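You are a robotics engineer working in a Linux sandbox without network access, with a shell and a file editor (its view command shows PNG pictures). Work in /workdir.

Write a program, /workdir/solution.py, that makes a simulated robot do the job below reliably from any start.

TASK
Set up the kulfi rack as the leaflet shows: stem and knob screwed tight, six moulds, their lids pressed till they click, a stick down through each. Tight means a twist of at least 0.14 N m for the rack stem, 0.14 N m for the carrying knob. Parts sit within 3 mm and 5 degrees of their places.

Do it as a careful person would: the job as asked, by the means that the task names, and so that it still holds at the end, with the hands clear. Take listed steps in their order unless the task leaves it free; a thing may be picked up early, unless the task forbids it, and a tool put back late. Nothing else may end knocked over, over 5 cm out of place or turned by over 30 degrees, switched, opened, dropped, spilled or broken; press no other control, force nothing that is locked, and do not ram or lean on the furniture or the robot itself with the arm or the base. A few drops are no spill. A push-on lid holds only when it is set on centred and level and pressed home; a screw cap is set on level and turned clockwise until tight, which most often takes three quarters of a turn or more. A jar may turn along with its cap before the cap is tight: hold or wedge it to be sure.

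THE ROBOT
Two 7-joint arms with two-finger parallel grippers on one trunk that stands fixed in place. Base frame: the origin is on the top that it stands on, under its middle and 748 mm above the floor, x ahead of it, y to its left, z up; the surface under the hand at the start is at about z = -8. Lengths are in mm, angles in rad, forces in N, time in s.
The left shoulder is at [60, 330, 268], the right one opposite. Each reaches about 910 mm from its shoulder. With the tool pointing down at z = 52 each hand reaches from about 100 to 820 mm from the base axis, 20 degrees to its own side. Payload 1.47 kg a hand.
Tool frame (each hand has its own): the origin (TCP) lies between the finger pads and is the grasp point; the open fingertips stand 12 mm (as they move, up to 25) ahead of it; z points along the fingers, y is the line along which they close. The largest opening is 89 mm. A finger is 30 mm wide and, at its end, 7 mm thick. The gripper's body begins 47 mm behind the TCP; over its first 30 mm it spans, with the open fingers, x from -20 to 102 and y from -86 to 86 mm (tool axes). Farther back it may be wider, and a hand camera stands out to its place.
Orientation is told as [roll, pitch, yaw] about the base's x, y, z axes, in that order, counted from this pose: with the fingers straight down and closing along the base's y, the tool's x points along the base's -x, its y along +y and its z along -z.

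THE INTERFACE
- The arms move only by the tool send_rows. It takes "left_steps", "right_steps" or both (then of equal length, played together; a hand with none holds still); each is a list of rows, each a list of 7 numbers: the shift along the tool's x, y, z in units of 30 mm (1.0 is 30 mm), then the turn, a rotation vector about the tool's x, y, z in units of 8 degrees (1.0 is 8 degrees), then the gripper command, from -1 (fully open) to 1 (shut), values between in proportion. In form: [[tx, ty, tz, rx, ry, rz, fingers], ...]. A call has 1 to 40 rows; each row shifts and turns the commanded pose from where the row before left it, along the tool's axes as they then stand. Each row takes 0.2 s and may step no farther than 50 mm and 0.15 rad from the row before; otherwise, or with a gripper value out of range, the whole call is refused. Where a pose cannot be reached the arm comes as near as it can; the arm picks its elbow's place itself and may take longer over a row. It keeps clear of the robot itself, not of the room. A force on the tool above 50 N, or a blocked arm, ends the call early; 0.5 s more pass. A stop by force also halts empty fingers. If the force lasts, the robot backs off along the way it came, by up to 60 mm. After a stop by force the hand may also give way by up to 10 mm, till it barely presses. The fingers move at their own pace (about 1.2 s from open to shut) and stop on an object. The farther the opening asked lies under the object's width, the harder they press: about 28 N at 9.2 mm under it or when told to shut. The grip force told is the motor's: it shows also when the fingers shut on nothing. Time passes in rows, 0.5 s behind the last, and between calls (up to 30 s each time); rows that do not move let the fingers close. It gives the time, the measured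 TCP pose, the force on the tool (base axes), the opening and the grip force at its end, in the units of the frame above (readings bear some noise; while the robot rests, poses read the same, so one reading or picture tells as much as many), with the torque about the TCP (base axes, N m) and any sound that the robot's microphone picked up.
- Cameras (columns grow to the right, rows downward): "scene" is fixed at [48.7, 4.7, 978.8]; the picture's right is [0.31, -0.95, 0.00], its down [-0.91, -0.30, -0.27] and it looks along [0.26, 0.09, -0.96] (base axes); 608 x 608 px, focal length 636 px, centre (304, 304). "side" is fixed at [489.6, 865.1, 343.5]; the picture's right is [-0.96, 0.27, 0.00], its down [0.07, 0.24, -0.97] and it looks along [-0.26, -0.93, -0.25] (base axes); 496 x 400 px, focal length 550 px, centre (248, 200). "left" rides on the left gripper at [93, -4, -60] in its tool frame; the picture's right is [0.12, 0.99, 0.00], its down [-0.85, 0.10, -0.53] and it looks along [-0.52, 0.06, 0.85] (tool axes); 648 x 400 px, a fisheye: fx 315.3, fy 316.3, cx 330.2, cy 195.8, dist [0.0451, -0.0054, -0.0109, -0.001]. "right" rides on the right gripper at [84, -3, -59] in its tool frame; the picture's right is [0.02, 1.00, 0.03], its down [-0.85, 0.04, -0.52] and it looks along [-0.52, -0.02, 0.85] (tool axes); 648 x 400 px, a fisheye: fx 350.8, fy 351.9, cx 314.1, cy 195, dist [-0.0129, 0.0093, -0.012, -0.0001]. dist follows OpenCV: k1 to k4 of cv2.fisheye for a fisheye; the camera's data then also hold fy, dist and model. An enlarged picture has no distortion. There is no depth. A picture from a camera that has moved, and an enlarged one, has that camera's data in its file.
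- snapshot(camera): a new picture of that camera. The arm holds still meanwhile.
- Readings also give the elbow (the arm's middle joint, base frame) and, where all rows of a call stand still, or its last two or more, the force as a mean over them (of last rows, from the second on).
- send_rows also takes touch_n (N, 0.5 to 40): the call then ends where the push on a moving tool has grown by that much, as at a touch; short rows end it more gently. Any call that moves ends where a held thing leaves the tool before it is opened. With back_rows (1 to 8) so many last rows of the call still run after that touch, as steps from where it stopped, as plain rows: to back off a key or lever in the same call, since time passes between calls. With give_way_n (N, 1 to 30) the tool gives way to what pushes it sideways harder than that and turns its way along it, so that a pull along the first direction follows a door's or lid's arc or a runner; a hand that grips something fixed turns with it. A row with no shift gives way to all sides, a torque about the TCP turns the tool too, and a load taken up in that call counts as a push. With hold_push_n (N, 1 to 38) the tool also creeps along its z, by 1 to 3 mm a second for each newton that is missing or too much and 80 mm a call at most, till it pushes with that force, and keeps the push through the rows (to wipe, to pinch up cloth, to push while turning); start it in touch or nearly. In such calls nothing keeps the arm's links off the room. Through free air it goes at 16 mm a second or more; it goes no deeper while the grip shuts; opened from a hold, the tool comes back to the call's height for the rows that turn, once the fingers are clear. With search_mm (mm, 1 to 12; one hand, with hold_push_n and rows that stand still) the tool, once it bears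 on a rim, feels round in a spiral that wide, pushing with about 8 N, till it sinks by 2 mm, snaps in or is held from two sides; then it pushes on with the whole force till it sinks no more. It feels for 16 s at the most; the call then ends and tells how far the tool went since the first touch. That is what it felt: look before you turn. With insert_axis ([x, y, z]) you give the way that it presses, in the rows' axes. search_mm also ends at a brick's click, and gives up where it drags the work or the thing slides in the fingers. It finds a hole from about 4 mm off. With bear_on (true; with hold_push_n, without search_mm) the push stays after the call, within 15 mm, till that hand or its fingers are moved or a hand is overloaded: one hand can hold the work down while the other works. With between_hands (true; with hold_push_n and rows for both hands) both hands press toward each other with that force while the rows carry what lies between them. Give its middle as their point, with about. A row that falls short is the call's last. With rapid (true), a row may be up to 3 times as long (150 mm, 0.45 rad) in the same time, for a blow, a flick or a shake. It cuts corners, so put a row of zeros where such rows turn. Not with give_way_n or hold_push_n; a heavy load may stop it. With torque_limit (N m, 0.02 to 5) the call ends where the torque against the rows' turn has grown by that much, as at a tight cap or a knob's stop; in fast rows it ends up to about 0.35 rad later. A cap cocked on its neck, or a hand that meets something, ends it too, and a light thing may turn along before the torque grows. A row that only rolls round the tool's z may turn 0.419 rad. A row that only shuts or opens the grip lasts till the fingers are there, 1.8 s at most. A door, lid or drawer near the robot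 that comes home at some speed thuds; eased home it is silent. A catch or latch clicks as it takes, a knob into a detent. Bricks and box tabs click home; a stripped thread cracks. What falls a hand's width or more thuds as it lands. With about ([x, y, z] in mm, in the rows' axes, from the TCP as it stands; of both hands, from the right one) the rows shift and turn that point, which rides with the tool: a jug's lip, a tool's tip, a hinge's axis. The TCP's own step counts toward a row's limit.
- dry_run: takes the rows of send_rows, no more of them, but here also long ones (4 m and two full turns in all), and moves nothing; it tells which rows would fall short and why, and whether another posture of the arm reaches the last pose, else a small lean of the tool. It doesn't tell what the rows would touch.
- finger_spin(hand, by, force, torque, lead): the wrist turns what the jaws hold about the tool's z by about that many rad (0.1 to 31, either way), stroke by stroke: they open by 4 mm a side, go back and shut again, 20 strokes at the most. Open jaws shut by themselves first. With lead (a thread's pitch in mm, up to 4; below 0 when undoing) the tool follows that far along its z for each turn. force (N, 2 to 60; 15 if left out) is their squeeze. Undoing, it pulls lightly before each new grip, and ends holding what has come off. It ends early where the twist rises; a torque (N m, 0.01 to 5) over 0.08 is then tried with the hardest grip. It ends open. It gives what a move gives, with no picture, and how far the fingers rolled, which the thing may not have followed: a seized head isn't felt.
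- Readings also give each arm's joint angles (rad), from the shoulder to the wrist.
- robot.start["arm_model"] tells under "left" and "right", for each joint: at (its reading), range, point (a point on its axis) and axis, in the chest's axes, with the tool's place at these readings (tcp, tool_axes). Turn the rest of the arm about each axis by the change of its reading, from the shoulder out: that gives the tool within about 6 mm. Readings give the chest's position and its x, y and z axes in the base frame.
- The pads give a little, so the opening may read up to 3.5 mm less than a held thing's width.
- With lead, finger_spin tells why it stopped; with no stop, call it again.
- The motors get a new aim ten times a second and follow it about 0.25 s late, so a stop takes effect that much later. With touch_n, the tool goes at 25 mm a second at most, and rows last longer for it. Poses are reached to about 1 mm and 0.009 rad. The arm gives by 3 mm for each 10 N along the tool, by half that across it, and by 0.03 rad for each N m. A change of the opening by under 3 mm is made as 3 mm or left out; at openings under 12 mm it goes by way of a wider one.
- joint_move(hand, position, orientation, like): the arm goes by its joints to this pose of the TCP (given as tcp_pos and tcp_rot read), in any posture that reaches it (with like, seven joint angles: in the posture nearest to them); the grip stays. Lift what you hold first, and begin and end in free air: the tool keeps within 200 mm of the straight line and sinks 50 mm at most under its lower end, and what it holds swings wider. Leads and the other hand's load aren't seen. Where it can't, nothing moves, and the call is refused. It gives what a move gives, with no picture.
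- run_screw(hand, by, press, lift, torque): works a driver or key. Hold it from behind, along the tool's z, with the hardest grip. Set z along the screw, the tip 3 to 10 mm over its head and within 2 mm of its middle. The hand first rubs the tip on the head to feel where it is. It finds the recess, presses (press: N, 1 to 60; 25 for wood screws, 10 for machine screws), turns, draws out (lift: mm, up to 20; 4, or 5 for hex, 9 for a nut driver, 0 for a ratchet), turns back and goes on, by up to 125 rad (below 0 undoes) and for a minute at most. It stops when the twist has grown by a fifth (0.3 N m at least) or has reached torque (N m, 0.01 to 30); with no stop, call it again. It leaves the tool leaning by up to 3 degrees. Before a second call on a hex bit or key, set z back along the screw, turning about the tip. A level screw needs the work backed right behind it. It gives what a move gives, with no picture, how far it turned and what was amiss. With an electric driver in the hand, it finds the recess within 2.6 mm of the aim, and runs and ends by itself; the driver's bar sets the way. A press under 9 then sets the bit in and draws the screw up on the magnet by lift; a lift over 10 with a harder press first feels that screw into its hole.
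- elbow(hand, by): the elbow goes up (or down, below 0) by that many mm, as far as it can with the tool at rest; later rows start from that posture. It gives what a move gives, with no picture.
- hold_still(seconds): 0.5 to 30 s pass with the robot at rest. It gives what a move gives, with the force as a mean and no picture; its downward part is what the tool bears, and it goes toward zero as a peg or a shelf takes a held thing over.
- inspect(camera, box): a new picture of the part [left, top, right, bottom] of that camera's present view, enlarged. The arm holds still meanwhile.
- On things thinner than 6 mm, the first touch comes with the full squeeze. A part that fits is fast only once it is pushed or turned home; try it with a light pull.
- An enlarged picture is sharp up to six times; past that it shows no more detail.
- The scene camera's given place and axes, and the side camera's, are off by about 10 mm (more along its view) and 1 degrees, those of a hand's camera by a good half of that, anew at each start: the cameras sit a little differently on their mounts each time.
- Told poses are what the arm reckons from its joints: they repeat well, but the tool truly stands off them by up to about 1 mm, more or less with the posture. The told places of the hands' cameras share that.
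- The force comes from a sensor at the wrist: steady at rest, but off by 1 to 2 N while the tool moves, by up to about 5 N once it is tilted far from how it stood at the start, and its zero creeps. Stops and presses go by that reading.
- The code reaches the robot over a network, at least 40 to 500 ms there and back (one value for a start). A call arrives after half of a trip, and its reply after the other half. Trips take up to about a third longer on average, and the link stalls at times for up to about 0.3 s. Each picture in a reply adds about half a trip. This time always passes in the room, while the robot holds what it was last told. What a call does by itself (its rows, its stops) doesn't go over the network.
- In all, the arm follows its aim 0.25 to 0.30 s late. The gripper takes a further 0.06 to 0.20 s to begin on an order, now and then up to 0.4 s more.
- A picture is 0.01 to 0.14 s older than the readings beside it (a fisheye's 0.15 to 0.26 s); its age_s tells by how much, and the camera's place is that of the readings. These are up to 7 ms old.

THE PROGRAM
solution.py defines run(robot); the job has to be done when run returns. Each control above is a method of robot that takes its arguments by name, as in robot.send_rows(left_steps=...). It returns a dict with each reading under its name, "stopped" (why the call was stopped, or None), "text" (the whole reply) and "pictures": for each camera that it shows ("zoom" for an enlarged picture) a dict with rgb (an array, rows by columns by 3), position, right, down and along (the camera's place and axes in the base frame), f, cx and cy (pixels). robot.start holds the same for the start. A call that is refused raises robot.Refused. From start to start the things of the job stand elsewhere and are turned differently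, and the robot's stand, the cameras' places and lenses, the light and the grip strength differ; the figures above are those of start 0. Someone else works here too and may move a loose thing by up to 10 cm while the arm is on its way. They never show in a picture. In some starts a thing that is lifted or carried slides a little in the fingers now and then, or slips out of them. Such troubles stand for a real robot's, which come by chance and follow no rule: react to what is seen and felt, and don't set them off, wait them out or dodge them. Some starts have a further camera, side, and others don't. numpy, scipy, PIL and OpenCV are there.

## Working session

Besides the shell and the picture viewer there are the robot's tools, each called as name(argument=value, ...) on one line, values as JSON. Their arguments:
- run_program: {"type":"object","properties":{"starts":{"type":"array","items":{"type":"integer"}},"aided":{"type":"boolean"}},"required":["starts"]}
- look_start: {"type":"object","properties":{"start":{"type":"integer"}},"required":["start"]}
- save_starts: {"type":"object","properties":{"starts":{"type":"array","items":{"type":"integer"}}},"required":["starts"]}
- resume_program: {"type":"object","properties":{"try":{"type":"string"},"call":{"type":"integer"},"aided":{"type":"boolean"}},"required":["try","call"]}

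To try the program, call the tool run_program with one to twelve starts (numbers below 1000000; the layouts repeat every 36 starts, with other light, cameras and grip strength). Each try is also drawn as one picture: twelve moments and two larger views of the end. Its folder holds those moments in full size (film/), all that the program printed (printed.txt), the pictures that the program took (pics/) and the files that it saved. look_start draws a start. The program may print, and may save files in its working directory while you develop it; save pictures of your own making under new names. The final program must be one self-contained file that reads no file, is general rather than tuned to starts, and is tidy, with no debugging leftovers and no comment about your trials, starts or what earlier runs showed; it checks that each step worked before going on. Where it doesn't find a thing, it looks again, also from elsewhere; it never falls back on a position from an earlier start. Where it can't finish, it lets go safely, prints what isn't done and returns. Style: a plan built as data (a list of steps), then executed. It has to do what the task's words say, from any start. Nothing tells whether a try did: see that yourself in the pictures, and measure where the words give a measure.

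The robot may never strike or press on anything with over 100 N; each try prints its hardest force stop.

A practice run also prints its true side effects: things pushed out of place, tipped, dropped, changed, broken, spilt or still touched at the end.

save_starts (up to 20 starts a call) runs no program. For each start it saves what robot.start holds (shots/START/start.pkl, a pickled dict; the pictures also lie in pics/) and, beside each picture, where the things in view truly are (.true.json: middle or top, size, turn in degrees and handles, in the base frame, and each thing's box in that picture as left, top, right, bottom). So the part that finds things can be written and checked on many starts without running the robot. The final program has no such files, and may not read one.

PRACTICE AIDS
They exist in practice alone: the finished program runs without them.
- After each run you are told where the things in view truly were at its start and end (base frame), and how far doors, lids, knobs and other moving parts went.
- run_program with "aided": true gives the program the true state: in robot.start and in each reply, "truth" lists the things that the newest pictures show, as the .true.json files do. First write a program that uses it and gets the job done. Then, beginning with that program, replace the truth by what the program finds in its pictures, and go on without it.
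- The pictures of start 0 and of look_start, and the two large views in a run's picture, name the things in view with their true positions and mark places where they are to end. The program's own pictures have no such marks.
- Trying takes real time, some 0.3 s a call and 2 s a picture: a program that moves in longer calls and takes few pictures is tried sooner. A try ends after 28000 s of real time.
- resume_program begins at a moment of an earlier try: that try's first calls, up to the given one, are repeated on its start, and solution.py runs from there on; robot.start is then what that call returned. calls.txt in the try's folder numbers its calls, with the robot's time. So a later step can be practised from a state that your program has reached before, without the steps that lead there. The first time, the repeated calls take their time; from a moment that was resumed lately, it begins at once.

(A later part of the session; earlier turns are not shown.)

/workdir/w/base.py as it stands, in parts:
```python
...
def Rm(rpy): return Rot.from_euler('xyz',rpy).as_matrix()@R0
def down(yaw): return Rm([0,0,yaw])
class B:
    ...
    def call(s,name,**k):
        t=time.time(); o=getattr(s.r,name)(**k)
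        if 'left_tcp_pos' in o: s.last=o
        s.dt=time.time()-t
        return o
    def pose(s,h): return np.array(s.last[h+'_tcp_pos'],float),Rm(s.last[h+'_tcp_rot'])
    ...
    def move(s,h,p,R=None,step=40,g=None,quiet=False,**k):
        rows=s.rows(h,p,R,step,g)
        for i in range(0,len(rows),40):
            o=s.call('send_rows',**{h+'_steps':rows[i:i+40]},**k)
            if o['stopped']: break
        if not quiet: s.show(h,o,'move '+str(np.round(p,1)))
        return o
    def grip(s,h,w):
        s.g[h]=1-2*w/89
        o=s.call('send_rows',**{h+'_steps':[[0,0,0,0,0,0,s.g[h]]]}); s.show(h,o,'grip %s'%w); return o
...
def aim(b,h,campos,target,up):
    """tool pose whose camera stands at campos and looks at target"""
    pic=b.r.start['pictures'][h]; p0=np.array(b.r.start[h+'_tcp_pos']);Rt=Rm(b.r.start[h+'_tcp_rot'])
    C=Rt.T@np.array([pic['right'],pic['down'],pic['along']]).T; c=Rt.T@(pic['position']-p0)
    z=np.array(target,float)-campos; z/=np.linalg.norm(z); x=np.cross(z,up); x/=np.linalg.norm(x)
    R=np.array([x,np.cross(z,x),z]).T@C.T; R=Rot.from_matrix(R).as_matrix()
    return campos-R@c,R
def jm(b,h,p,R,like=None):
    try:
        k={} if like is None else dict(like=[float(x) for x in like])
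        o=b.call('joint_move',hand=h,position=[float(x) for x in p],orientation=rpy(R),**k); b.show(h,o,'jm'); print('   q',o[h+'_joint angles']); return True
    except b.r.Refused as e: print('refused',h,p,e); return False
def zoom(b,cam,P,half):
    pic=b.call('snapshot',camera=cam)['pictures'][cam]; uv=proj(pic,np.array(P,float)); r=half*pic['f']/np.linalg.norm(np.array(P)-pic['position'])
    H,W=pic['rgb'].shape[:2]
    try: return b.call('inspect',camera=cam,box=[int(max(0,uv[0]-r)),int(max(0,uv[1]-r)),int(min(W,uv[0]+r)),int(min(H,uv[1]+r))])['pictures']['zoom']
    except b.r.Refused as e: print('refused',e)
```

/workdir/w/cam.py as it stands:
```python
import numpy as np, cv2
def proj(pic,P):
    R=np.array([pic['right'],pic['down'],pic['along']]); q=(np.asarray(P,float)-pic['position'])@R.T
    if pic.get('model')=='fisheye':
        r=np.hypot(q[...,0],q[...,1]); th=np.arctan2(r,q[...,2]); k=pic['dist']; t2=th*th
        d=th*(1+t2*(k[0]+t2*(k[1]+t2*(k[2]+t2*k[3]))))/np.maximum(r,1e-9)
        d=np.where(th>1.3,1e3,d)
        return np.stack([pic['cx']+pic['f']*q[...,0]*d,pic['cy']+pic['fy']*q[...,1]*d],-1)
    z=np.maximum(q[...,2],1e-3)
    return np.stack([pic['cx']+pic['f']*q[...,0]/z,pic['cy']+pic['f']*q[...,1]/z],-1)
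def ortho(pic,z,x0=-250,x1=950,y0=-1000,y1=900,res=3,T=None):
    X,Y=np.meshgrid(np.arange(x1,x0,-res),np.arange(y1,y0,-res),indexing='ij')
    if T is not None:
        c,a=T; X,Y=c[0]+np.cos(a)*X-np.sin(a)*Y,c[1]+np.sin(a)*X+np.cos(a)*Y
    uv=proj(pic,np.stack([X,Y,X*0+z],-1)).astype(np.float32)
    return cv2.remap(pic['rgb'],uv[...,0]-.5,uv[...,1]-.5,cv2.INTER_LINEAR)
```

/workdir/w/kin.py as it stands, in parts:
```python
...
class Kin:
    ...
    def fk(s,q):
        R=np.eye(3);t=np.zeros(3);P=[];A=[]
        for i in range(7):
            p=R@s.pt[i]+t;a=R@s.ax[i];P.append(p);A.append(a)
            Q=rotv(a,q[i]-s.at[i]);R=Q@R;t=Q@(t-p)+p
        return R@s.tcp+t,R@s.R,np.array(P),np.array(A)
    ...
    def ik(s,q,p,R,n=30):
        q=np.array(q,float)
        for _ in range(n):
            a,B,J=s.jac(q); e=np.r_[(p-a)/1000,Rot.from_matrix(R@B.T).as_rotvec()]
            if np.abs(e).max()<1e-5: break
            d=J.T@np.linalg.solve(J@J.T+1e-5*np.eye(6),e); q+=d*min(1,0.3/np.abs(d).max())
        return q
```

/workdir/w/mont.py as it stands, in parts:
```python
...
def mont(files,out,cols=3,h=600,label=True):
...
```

View /workdir/w/v.png

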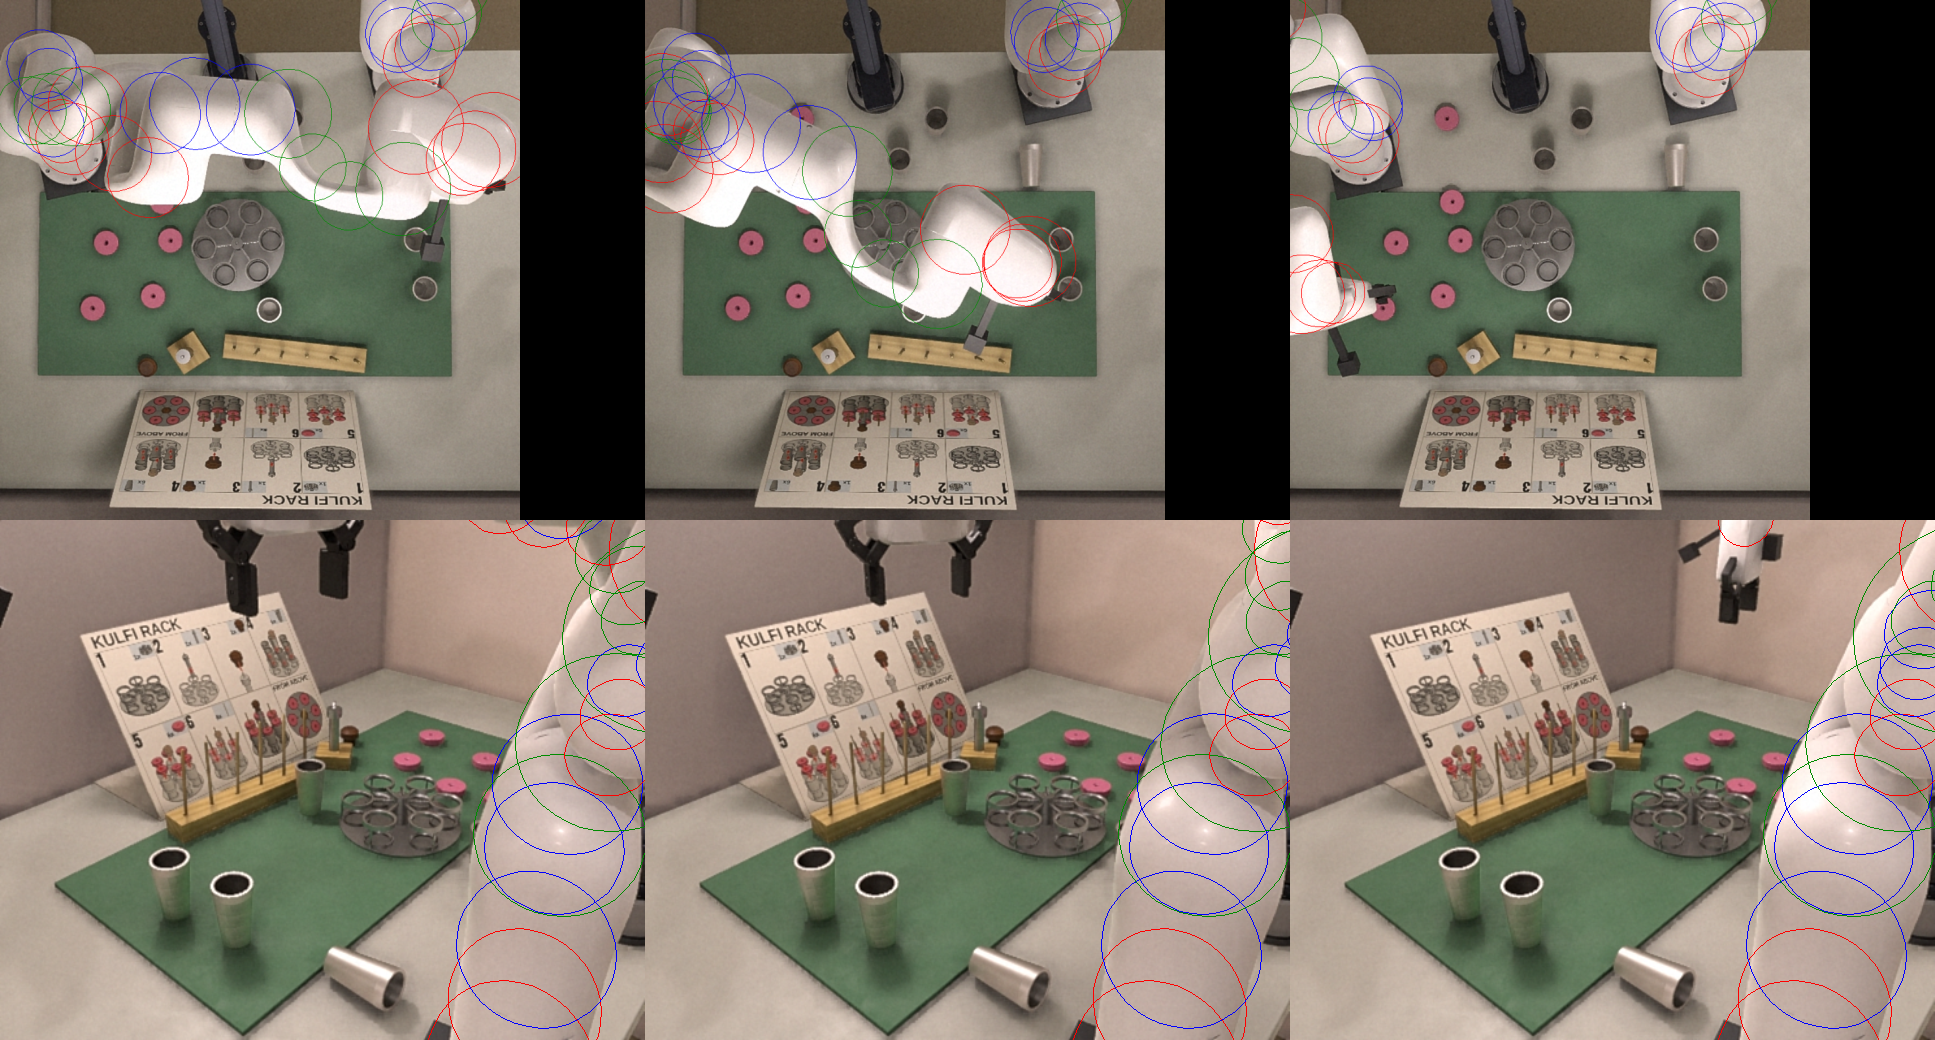

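View /workdir/w/v2.png

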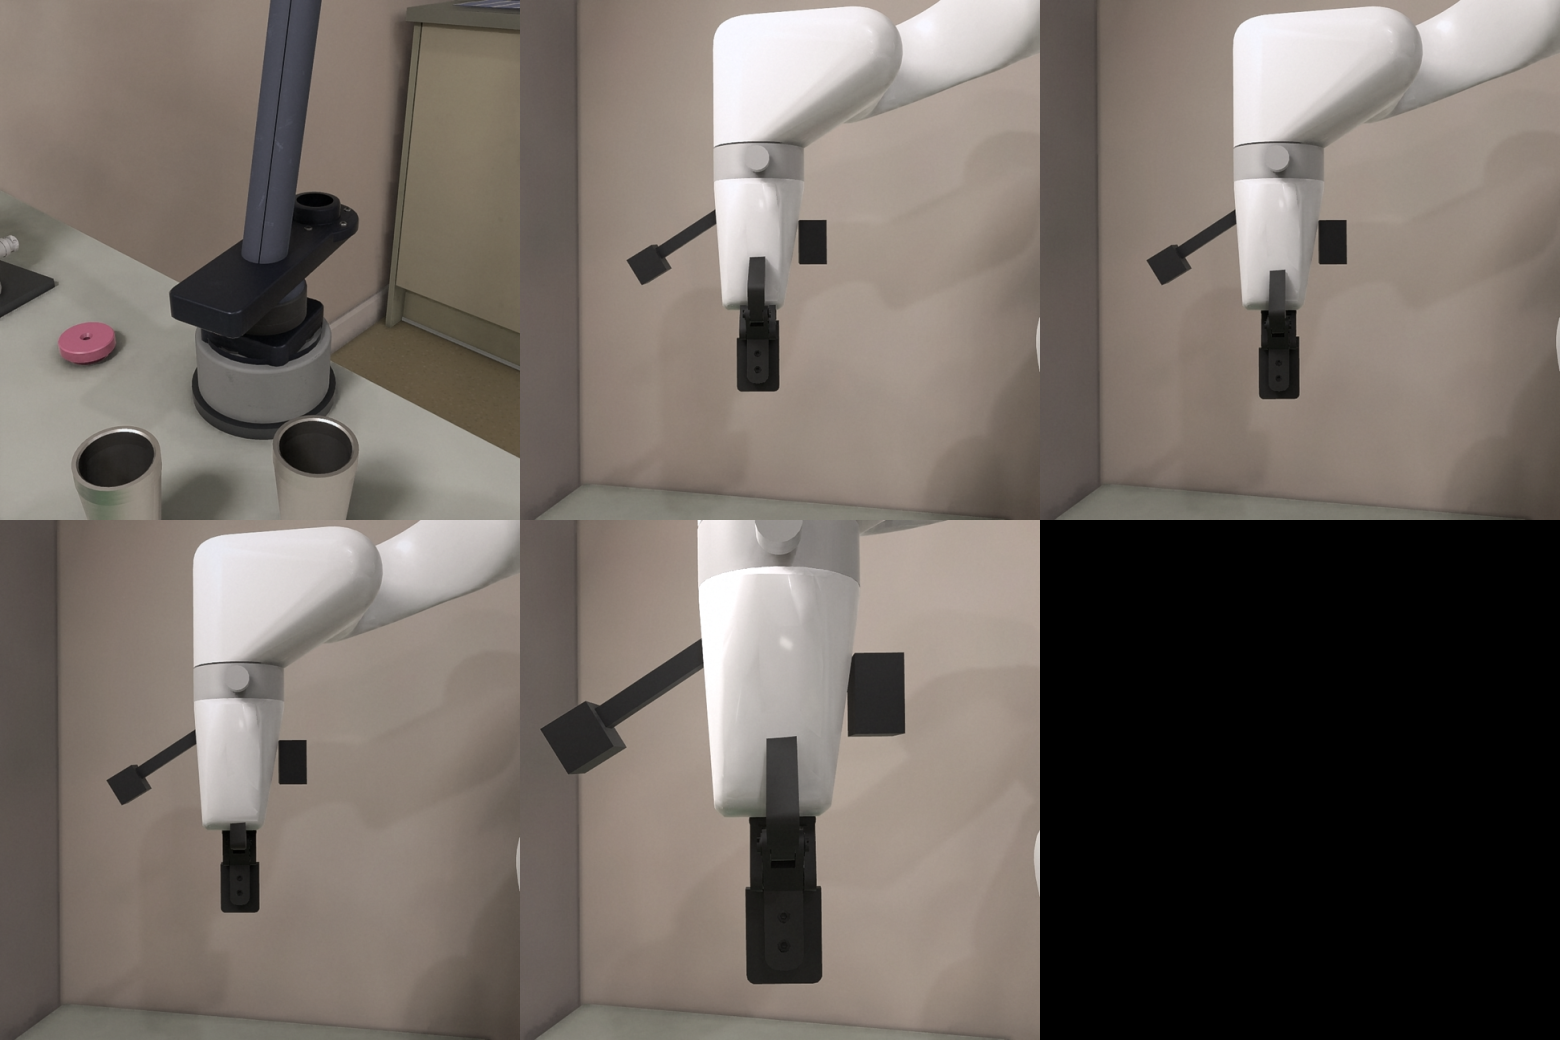

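```bash
cd /workdir; cat >> w/base.py <<'E'
def planar(K,h,p,R):
    sg=1 if h=='right' else -1; best=None
    az=np.arctan2(p[1]-K.pt[0][1],p[0]-K.pt[0][0])*sg
    for q7 in (-2.2,0,2.2):
        q=K.ik([az,0,0,2,0,1.2,q7],np.array(p,float),R,60); q=(q+np.pi)%(2*np.pi)-np.pi
        c=abs(q[2])+abs(q[4])+10*(abs(q[6])>3)+np.linalg.norm(K.fk(q)[0]-p)
        if best is None or c<best[0]: best=(c,q)
    return best[1]
def tool(yaw,pitch=0,roll=0): return Rot.from_euler('z',yaw).as_matrix()@np.diag([1.,-1,-1])@Rot.from_euler('YX',[pitch,roll]).as_matrix()
E
cat w/base.py w/kin.py w/cam.py > solution.py; cat >> solution.py <<'E'
def run(robot):
    b=B(robot); log=[]
    K={h:Kin(robot.start,h) for h in('left','right')}
    def keep(tag,pic): log.append((tag,pic,{k:v for k,v in b.last.items() if k.startswith(('left','right'))}))
    def snap(tag,c): keep(tag,b.call('snapshot',camera=c)['pictures'][c])
    def go(h,p,R): return jm(b,h,p,R,planar(K[h],h,p,R))
    def look(tag,h,P,half,yaw,pitch,dist,roll=0):
        R=tool(yaw,pitch,roll); p=np.array(P)-R@(np.array([88,0,-60])+dist*np.array([-.52,0,.85]))
        if go(h,p,R):
            for i in range(2): o=b.call('hold_still',seconds=0.5); print('      ',np.round(b.pose(h)[0]-p,1),o[h+'_tcp_rot'])
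            pic=b.call('snapshot',camera=h)['pictures'][h]; keep(tag+'_wide',pic); keep(tag,zoom(b,h,P,half))
    b.move('left',[400,100,380],down(0))
    b.move('right',[380,-400,330],down(0))
    go('right',[330,-100,280],tool(np.pi/2))
    if jm(b,'left',*aim(b,'left',np.array([330,200,280.]),[330,-100,310],[0,0,1]),like=[-0.229, 0.045, 0.113, 2.808, 1.644, 2.033, -2.806]):
        go('right',[330,-100,280],tool(-np.pi/2))
        for w in (89,60,45,20,0):
            b.grip('right',w); keep('grip',zoom(b,'left',[330,-100,330],105))
        b.grip('right',89)
    go('left',[400,400,330],tool(-1.5))
    rack=[306,-52,35]
    for yaw,pitch,roll in ((-2,0,0),(-1,-0.5,0),(0,0,0),(1,-0.5,0),(2,0,0),(3,-.3,0),(2,-.3,0.4),(2,-.3,-0.4),(0.7,-0.9,0)):
        look('rack','right',rack,105,yaw,pitch,260,roll)
    for yaw,pitch in ((2.8,0),(-1.8,-.3)):
        b.move('right',b.pose('right')[0]*[1,1,0]+[0,0,260],quiet=True)
        look('stem','right',[484,-186,70],70,yaw,pitch,230)
    for yaw,pitch in ((-1.8,0),(2.9,0.1)):
        b.move('right',b.pose('right')[0]*[1,1,0]+[0,0,260],quiet=True)
        look('knob','right',[494,-267,15],40,yaw,pitch,260)
    for yaw,pitch in ((2.5,0),(-1.2,0)):
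        look('lid','right',[195,-176,10],45,yaw,pitch,220)
    p=b.pose('right')[0]+[0,0,60]; R=b.pose('right')[1]
    for d in ([0,0,0],[0,0,0],[0,0,0],[1,0,0],[1,0,0],[0,0,0],[0,0.5,0],[0,1,0],[0,0,0],[0,0,0.5],[0,0,-30],[0,0,-30],[0,0,-50]):
        b.move('right',p+d,R,quiet=True); print(d,np.round(b.pose('right')[0]-p,1),np.round(Rot.from_matrix(R.T@b.pose('right')[1]).as_rotvec(),4))
    b.move('right',b.pose('right')[0]*[1,1,0]+[0,0,260],quiet=True)
    go('right',[350,-330,280],tool(0))
    for yaw,pitch,roll in ((2,0,0),(0.5,-0.5,0),(-1,0,0),(-2.5,-0.5,0),(-3.5,0,0),(-0.9,-0.9,0)):
        look('rack','left',rack,105,yaw,pitch,260,roll)
    b.move('left',b.pose('left')[0]*[1,1,0]+[0,0,280],quiet=True)
    for yaw,pitch in ((-2.9,0),(-1.8,0),(1.5,0)):
        look('stick','left',[532,27,100],80,yaw,pitch,200)
    for yaw,pitch in ((1.5,0),(-1.5,0)):
        look('mould','left',[372,264,50],60,yaw,pitch,200)
    for yaw,pitch in ((-1.5,0),(0,-.3),(1.5,0)):
        look('lying','left',[222,254,10],70,yaw,pitch,240)
    pickle.dump(log,open('log.pkl','wb'))
    print('\n'*2000)
E
```

```text
(no output)
```

run_program(starts=[30], aided=true)

```text
start 30: the program ran to its end; ended at 172 s after 189 calls; force stops 0; side effects: none; picture: runs/007_start30/film.png
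truly, at the start (base frame, mm): mould rack middle [306.0, -52.0, 30.0], turned -96.0 degrees; kulfi mould middle [372.0, 264.0, 38.0], turned 63.0 degrees; bamboo stick middle [490.0, -97.0, 66.0], turned 71.0 degrees; kulfi mould middle [107.0, 95.0, 30.0], turned -178.0 degrees; bamboo stick middle [506.0, -59.0, 66.0], turned 71.0 degrees; kulfi mould middle [165.0, 13.0, 30.0], turned -165.0 degrees; bamboo stick middle [520.0, -17.0, 66.0], turned 71.0 degrees; kulfi mould middle [222.0, 254.0, 10.0], turned -49.0 degrees; bamboo stick middle [532.0, 27.0, 66.0], turned 71.0 degrees; kulfi mould middle [438.0, -21.0, 38.0], turned -76.0 degrees; bamboo stick middle [548.0, 73.0, 66.0], turned 71.0 degrees; kulfi mould middle [461.0, 259.0, 38.0], turned 84.0 degrees; bamboo stick middle [561.0, 112.0, 66.0], turned 71.0 degrees; rack stem middle [484.0, -186.0, 57.0], turned -140.0 degrees; carrying knob middle [494.0, -267.0, 15.0], turned -110.0 degrees; mould lid middle [195.0, -176.0, 7.0], turned 65.0 degrees
truly, at the end (base frame, mm): mould rack middle [306.0, -52.0, 30.0], turned -96.0 degrees; kulfi mould middle [372.0, 264.0, 38.0], turned 63.0 degrees; bamboo stick middle [490.0, -97.0, 66.0], turned 71.0 degrees; kulfi mould middle [107.0, 95.0, 30.0], turned -178.0 degrees; bamboo stick middle [506.0, -59.0, 66.0], turned 71.0 degrees; kulfi mould middle [165.0, 13.0, 30.0], turned -165.0 degrees; bamboo stick middle [520.0, -17.0, 66.0], turned 71.0 degrees; kulfi mould middle [222.0, 254.0, 10.0], turned -49.0 degrees; bamboo stick middle [532.0, 27.0, 66.0], turned 71.0 degrees; kulfi mould middle [438.0, -21.0, 38.0], turned -76.0 degrees; bamboo stick middle [548.0, 73.0, 66.0], turned 71.0 degrees; kulfi mould middle [461.0, 259.0, 38.0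], turned 84.0 degrees; bamboo stick middle [561.0, 112.0, 66.0], turned 71.0 degrees; rack stem middle [484.0, -186.0, 57.0], turned -140.0 degrees; carrying knob middle [494.0, -267.0, 15.0], turned -110.0 degrees; mould lid middle [195.0, -176.0, 7.0], turned 65.0 degrees
 -3.138] F [0.4, 0.0, 0.1] T [0.0, 0.05, -0.01] w 88.9 0.0 None [] 1.5s
   q [0.281, -0.384, -0.035, 2.665, 0.065, 1.152, 0.22]
       [-0.   0.2  0.1] [-0.002, -0.299, -3.14]
       [-0.   0.2  0.1] [-0.002, -0.299, -3.14]
jm left t 169.4 [223.8, 290.8, 153.7] [-0.002, 0.0, -1.637] F [0.7, 0.1, -0.1] T [-0.02, 0.1, -0.01] w 88.9 0.1 None [] 1.9s
   q [0.298, -1.225, -0.066, 3.063, -0.065, 1.306, 1.796]
       [-0.6 -0.   0. ] [-0.002, 0.0, -1.639]
       [-0.6 -0.  -0.1] [-0.002, 0.0, -1.639]
```

```bash
cd /workdir; R=$(ls -d runs/* | tail -1); grep -v '^$' $R/printed.txt | grep -v '^grip\|^   q' | cut -c1-200 | sed 's/F \[.*\] w.*None//' | awk 'NR<22 || /refused|^\[/'; cd w; python3 -c "
import pickle; from mont import mont; from cam import *; from base import *
L=pickle.load(open('../$R/log.pkl','rb'))
print([(i,l[0]) for i,l in enumerate(L) if 'wide' not in l[0]])
L6=pickle.load(open('../runs/006_start30/log.pkl','rb'))
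ims=[]
for l,ax in ((L[0],1),(L[1],1),(L[2],1),(L[3],1),(L[4],1),(L6[13],0)):
    p=np.array(l[2]['right_tcp_pos']);R=Rm(l[2]['right_tcp_rot'])
    Z,Y=np.meshgrid(np.arange(-160,40,.4),np.arange(-110,120,.4),indexing='ij')
    uv=proj(l[1],p+Z[...,None]*R[:,2]+Y[...,None]*R[:,ax]).astype(np.float32)
    im=cv2.remap(l[1]['rgb'],uv[...,0],uv[...,1],1)[...,::-1]; im=(255*(im/255)**.6).astype(np.uint8).copy()
    for y in range(-100,120,20): cv2.line(im,(int((y+110)/.4),0),(int((y+110)/.4),500),(255,0,0) if y else (0,0,255),1)
    for z in range(-160,40,20): cv2.line(im,(0,int((z+160)/.4)),(600,int((z+160)/.4)),(255,0,0) if z else (0,0,255),1)
    ims.append(im)
mont(ims,'v.png',3,500)
"
```

```text
move [400 100 380] left t 1.4 [399.6, 100.7, 379.1] [-0.001, -0.002, 0.0]  ["left joints allow a turn about the tool's z of: [0.524, -5.76]"] 1.1
move [ 380 -400  330] right t 2.6 [379.4, -399.6, 329.5] [0.0, -0.004, -0.003]  ["right joints allow a turn about the tool's z of: [1.571, -6.283]
jm right t 7.2 [329.9, -100.0, 280.1] [0.0, 0.003, -1.571]  [] 3.6s
refused left [330.49493702 100.89117806 238.78111536] it found no way there; nothing moved
jm left t 9.8 [400.6, 399.7, 329.6] [-0.002, 0.002, 1.637]  [] 1.9s
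jm right t 14.7 [286.2, -95.0, 195.7] [0.002, -0.002, 1.143]  [] 3.4s
       [-0.1 -0.1 -0.2] [0.002, -0.002, 1.143]
       [-0.1 -0.1 -0.2] [0.002, -0.002, 1.143]
jm right t 19.9 [369.6, -151.8, 153.4] [0.002, -0.501, 2.14]  [] 2.2s
       [-0.7  0.1 -0.2] [0.002, -0.499, 2.14]
       [-0.7  0.1 -0.3] [0.002, -0.499, 2.14]
jm right t 23.6 [352.8, -51.8, 196.3] [-0.002, 0.002, -3.136]  [] 1.1s
       [-0.4  0.2  0.3] [-0.003, 0.0, -3.141]
       [-0.4  0.1  0.3] [-0.003, 0.0, -3.141]
jm right t 27.7 [370.0, 48.0, 153.8] [0.004, -0.499, -2.138]  [] 1.4s
       [-0.1  0.1  0. ] [0.005, -0.497, -2.142]
       [-0.1  0.1  0. ] [0.005, -0.497, -2.142]
jm right t 32.0 [286.4, -9.6, 196.0] [0.002, 0.002, -1.14]  [] 1.4s
       [ 0.  -0.5 -0.1] [0.0, 0.002, -1.141]
       [ 0.  -0.6 -0.1] [0.0, 0.002, -1.141]
jm right t 35.7 [214.0, -38.9, 174.7] [0.002, -0.306, -0.138]  [] 1.0s
refused right [424.89901868  48.14726189  98.10617476] it found no way there; nothing moved
[0, 0, 0] [-0.3 -0.2  0.4] [ 0.002 -0.002  0.   ]
[0, 0, 0] [ 0.4 -0.2 -0.6] [-0.002 -0.     0.002]
[0, 0, 0] [0.5 0.1 0. ] [0. 0. 0.]
[1, 0, 0] [0.5 0.1 0. ] [0. 0. 0.]
[1, 0, 0] [ 1.4  0.  -0.2] [0. 0. 0.]
[0, 0, 0] [-0.2  0.1  0. ] [0. 0. 0.]
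[0, 0.5, 0] [-0.1  0.1  0.1] [0. 0. 0.]
[0, 1, 0] [ 0.3  1.1 -0.1] [0. 0. 0.]
[0, 0, 0] [0.2 0.  0. ] [0. 0. 0.]
[0, 0, 0.5] [-0.9  0.4  1.2] [0. 0. 0.]
[0, 0, -30] [  0.1  -0.6 -30.2] [-0.002 -0.     0.   ]
[0, 0, -30] [  0.5   0.3 -30.3] [0. 0. 0.]
[0, 0, -50] [ -0.2   0.  -49.7] [-0.002  0.002  0.   ]
refused left [ 402.63276485 -173.77257271   98.10617476] it found no way there; nothing moved
[(1, 'rack'), (3, 'rack'), (5, 'rack'), (7, 'rack'), (9, 'rack'), (11, 'rack'), (13, 'rack'), (15, 'rack'), (17, 'stem'), (19, 'stem'), (21, 'knob'), (23, 'knob'), (25, 'lid'), (27, 'lid'), (29, 'rack'), (31, 'rack'), (33, 'rack'), (35, 'rack'), (37, 'rack'), (39, 'stick'), (41, 'stick'), (43, 'stick'), (45, 'mould'), (47, 'mould'), (49, 'lying'), (51, 'lying'), (53, 'lying')]
```

View /workdir/w/v.png

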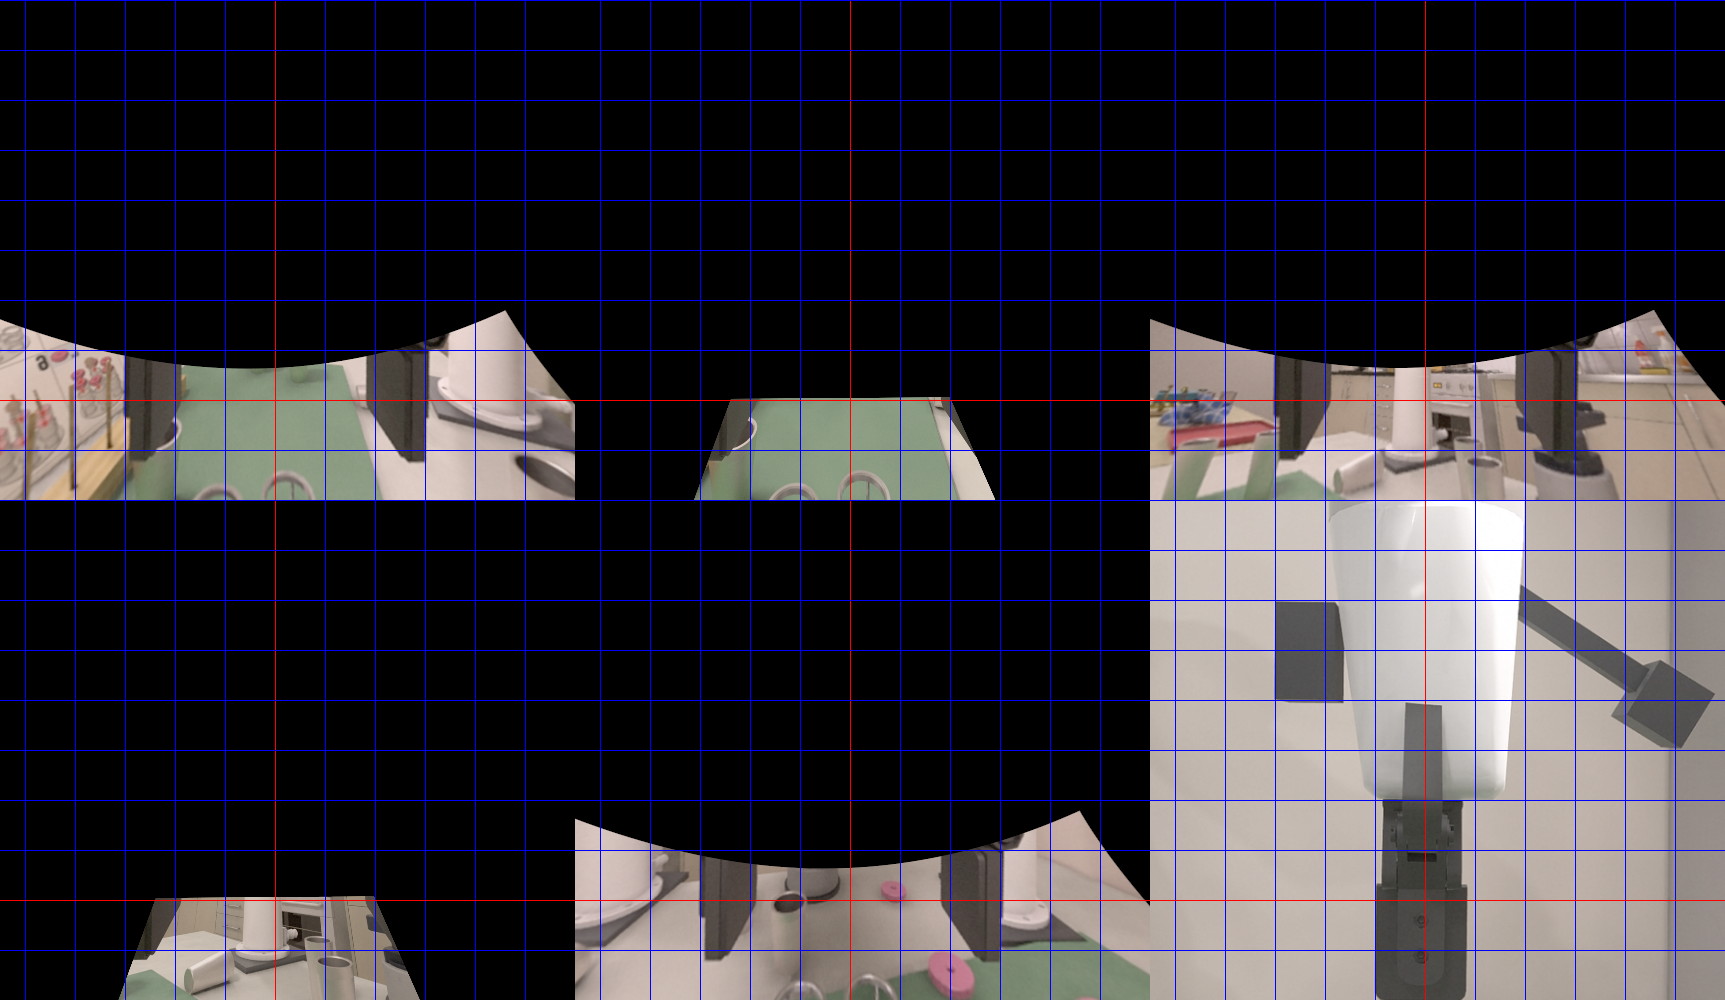

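```bash
cd /workdir/w; python3 -c "
import pickle; from mont import mont
L=pickle.load(open('../runs/007_start30/log.pkl','rb'))
mont([L[i][1]['rgb'][...,::-1] for i in (1,3,31,33,17,19,21,25,39,41,43,45,49,51,53)],'v.png',5,400)
"
```

```text
(no output)
```

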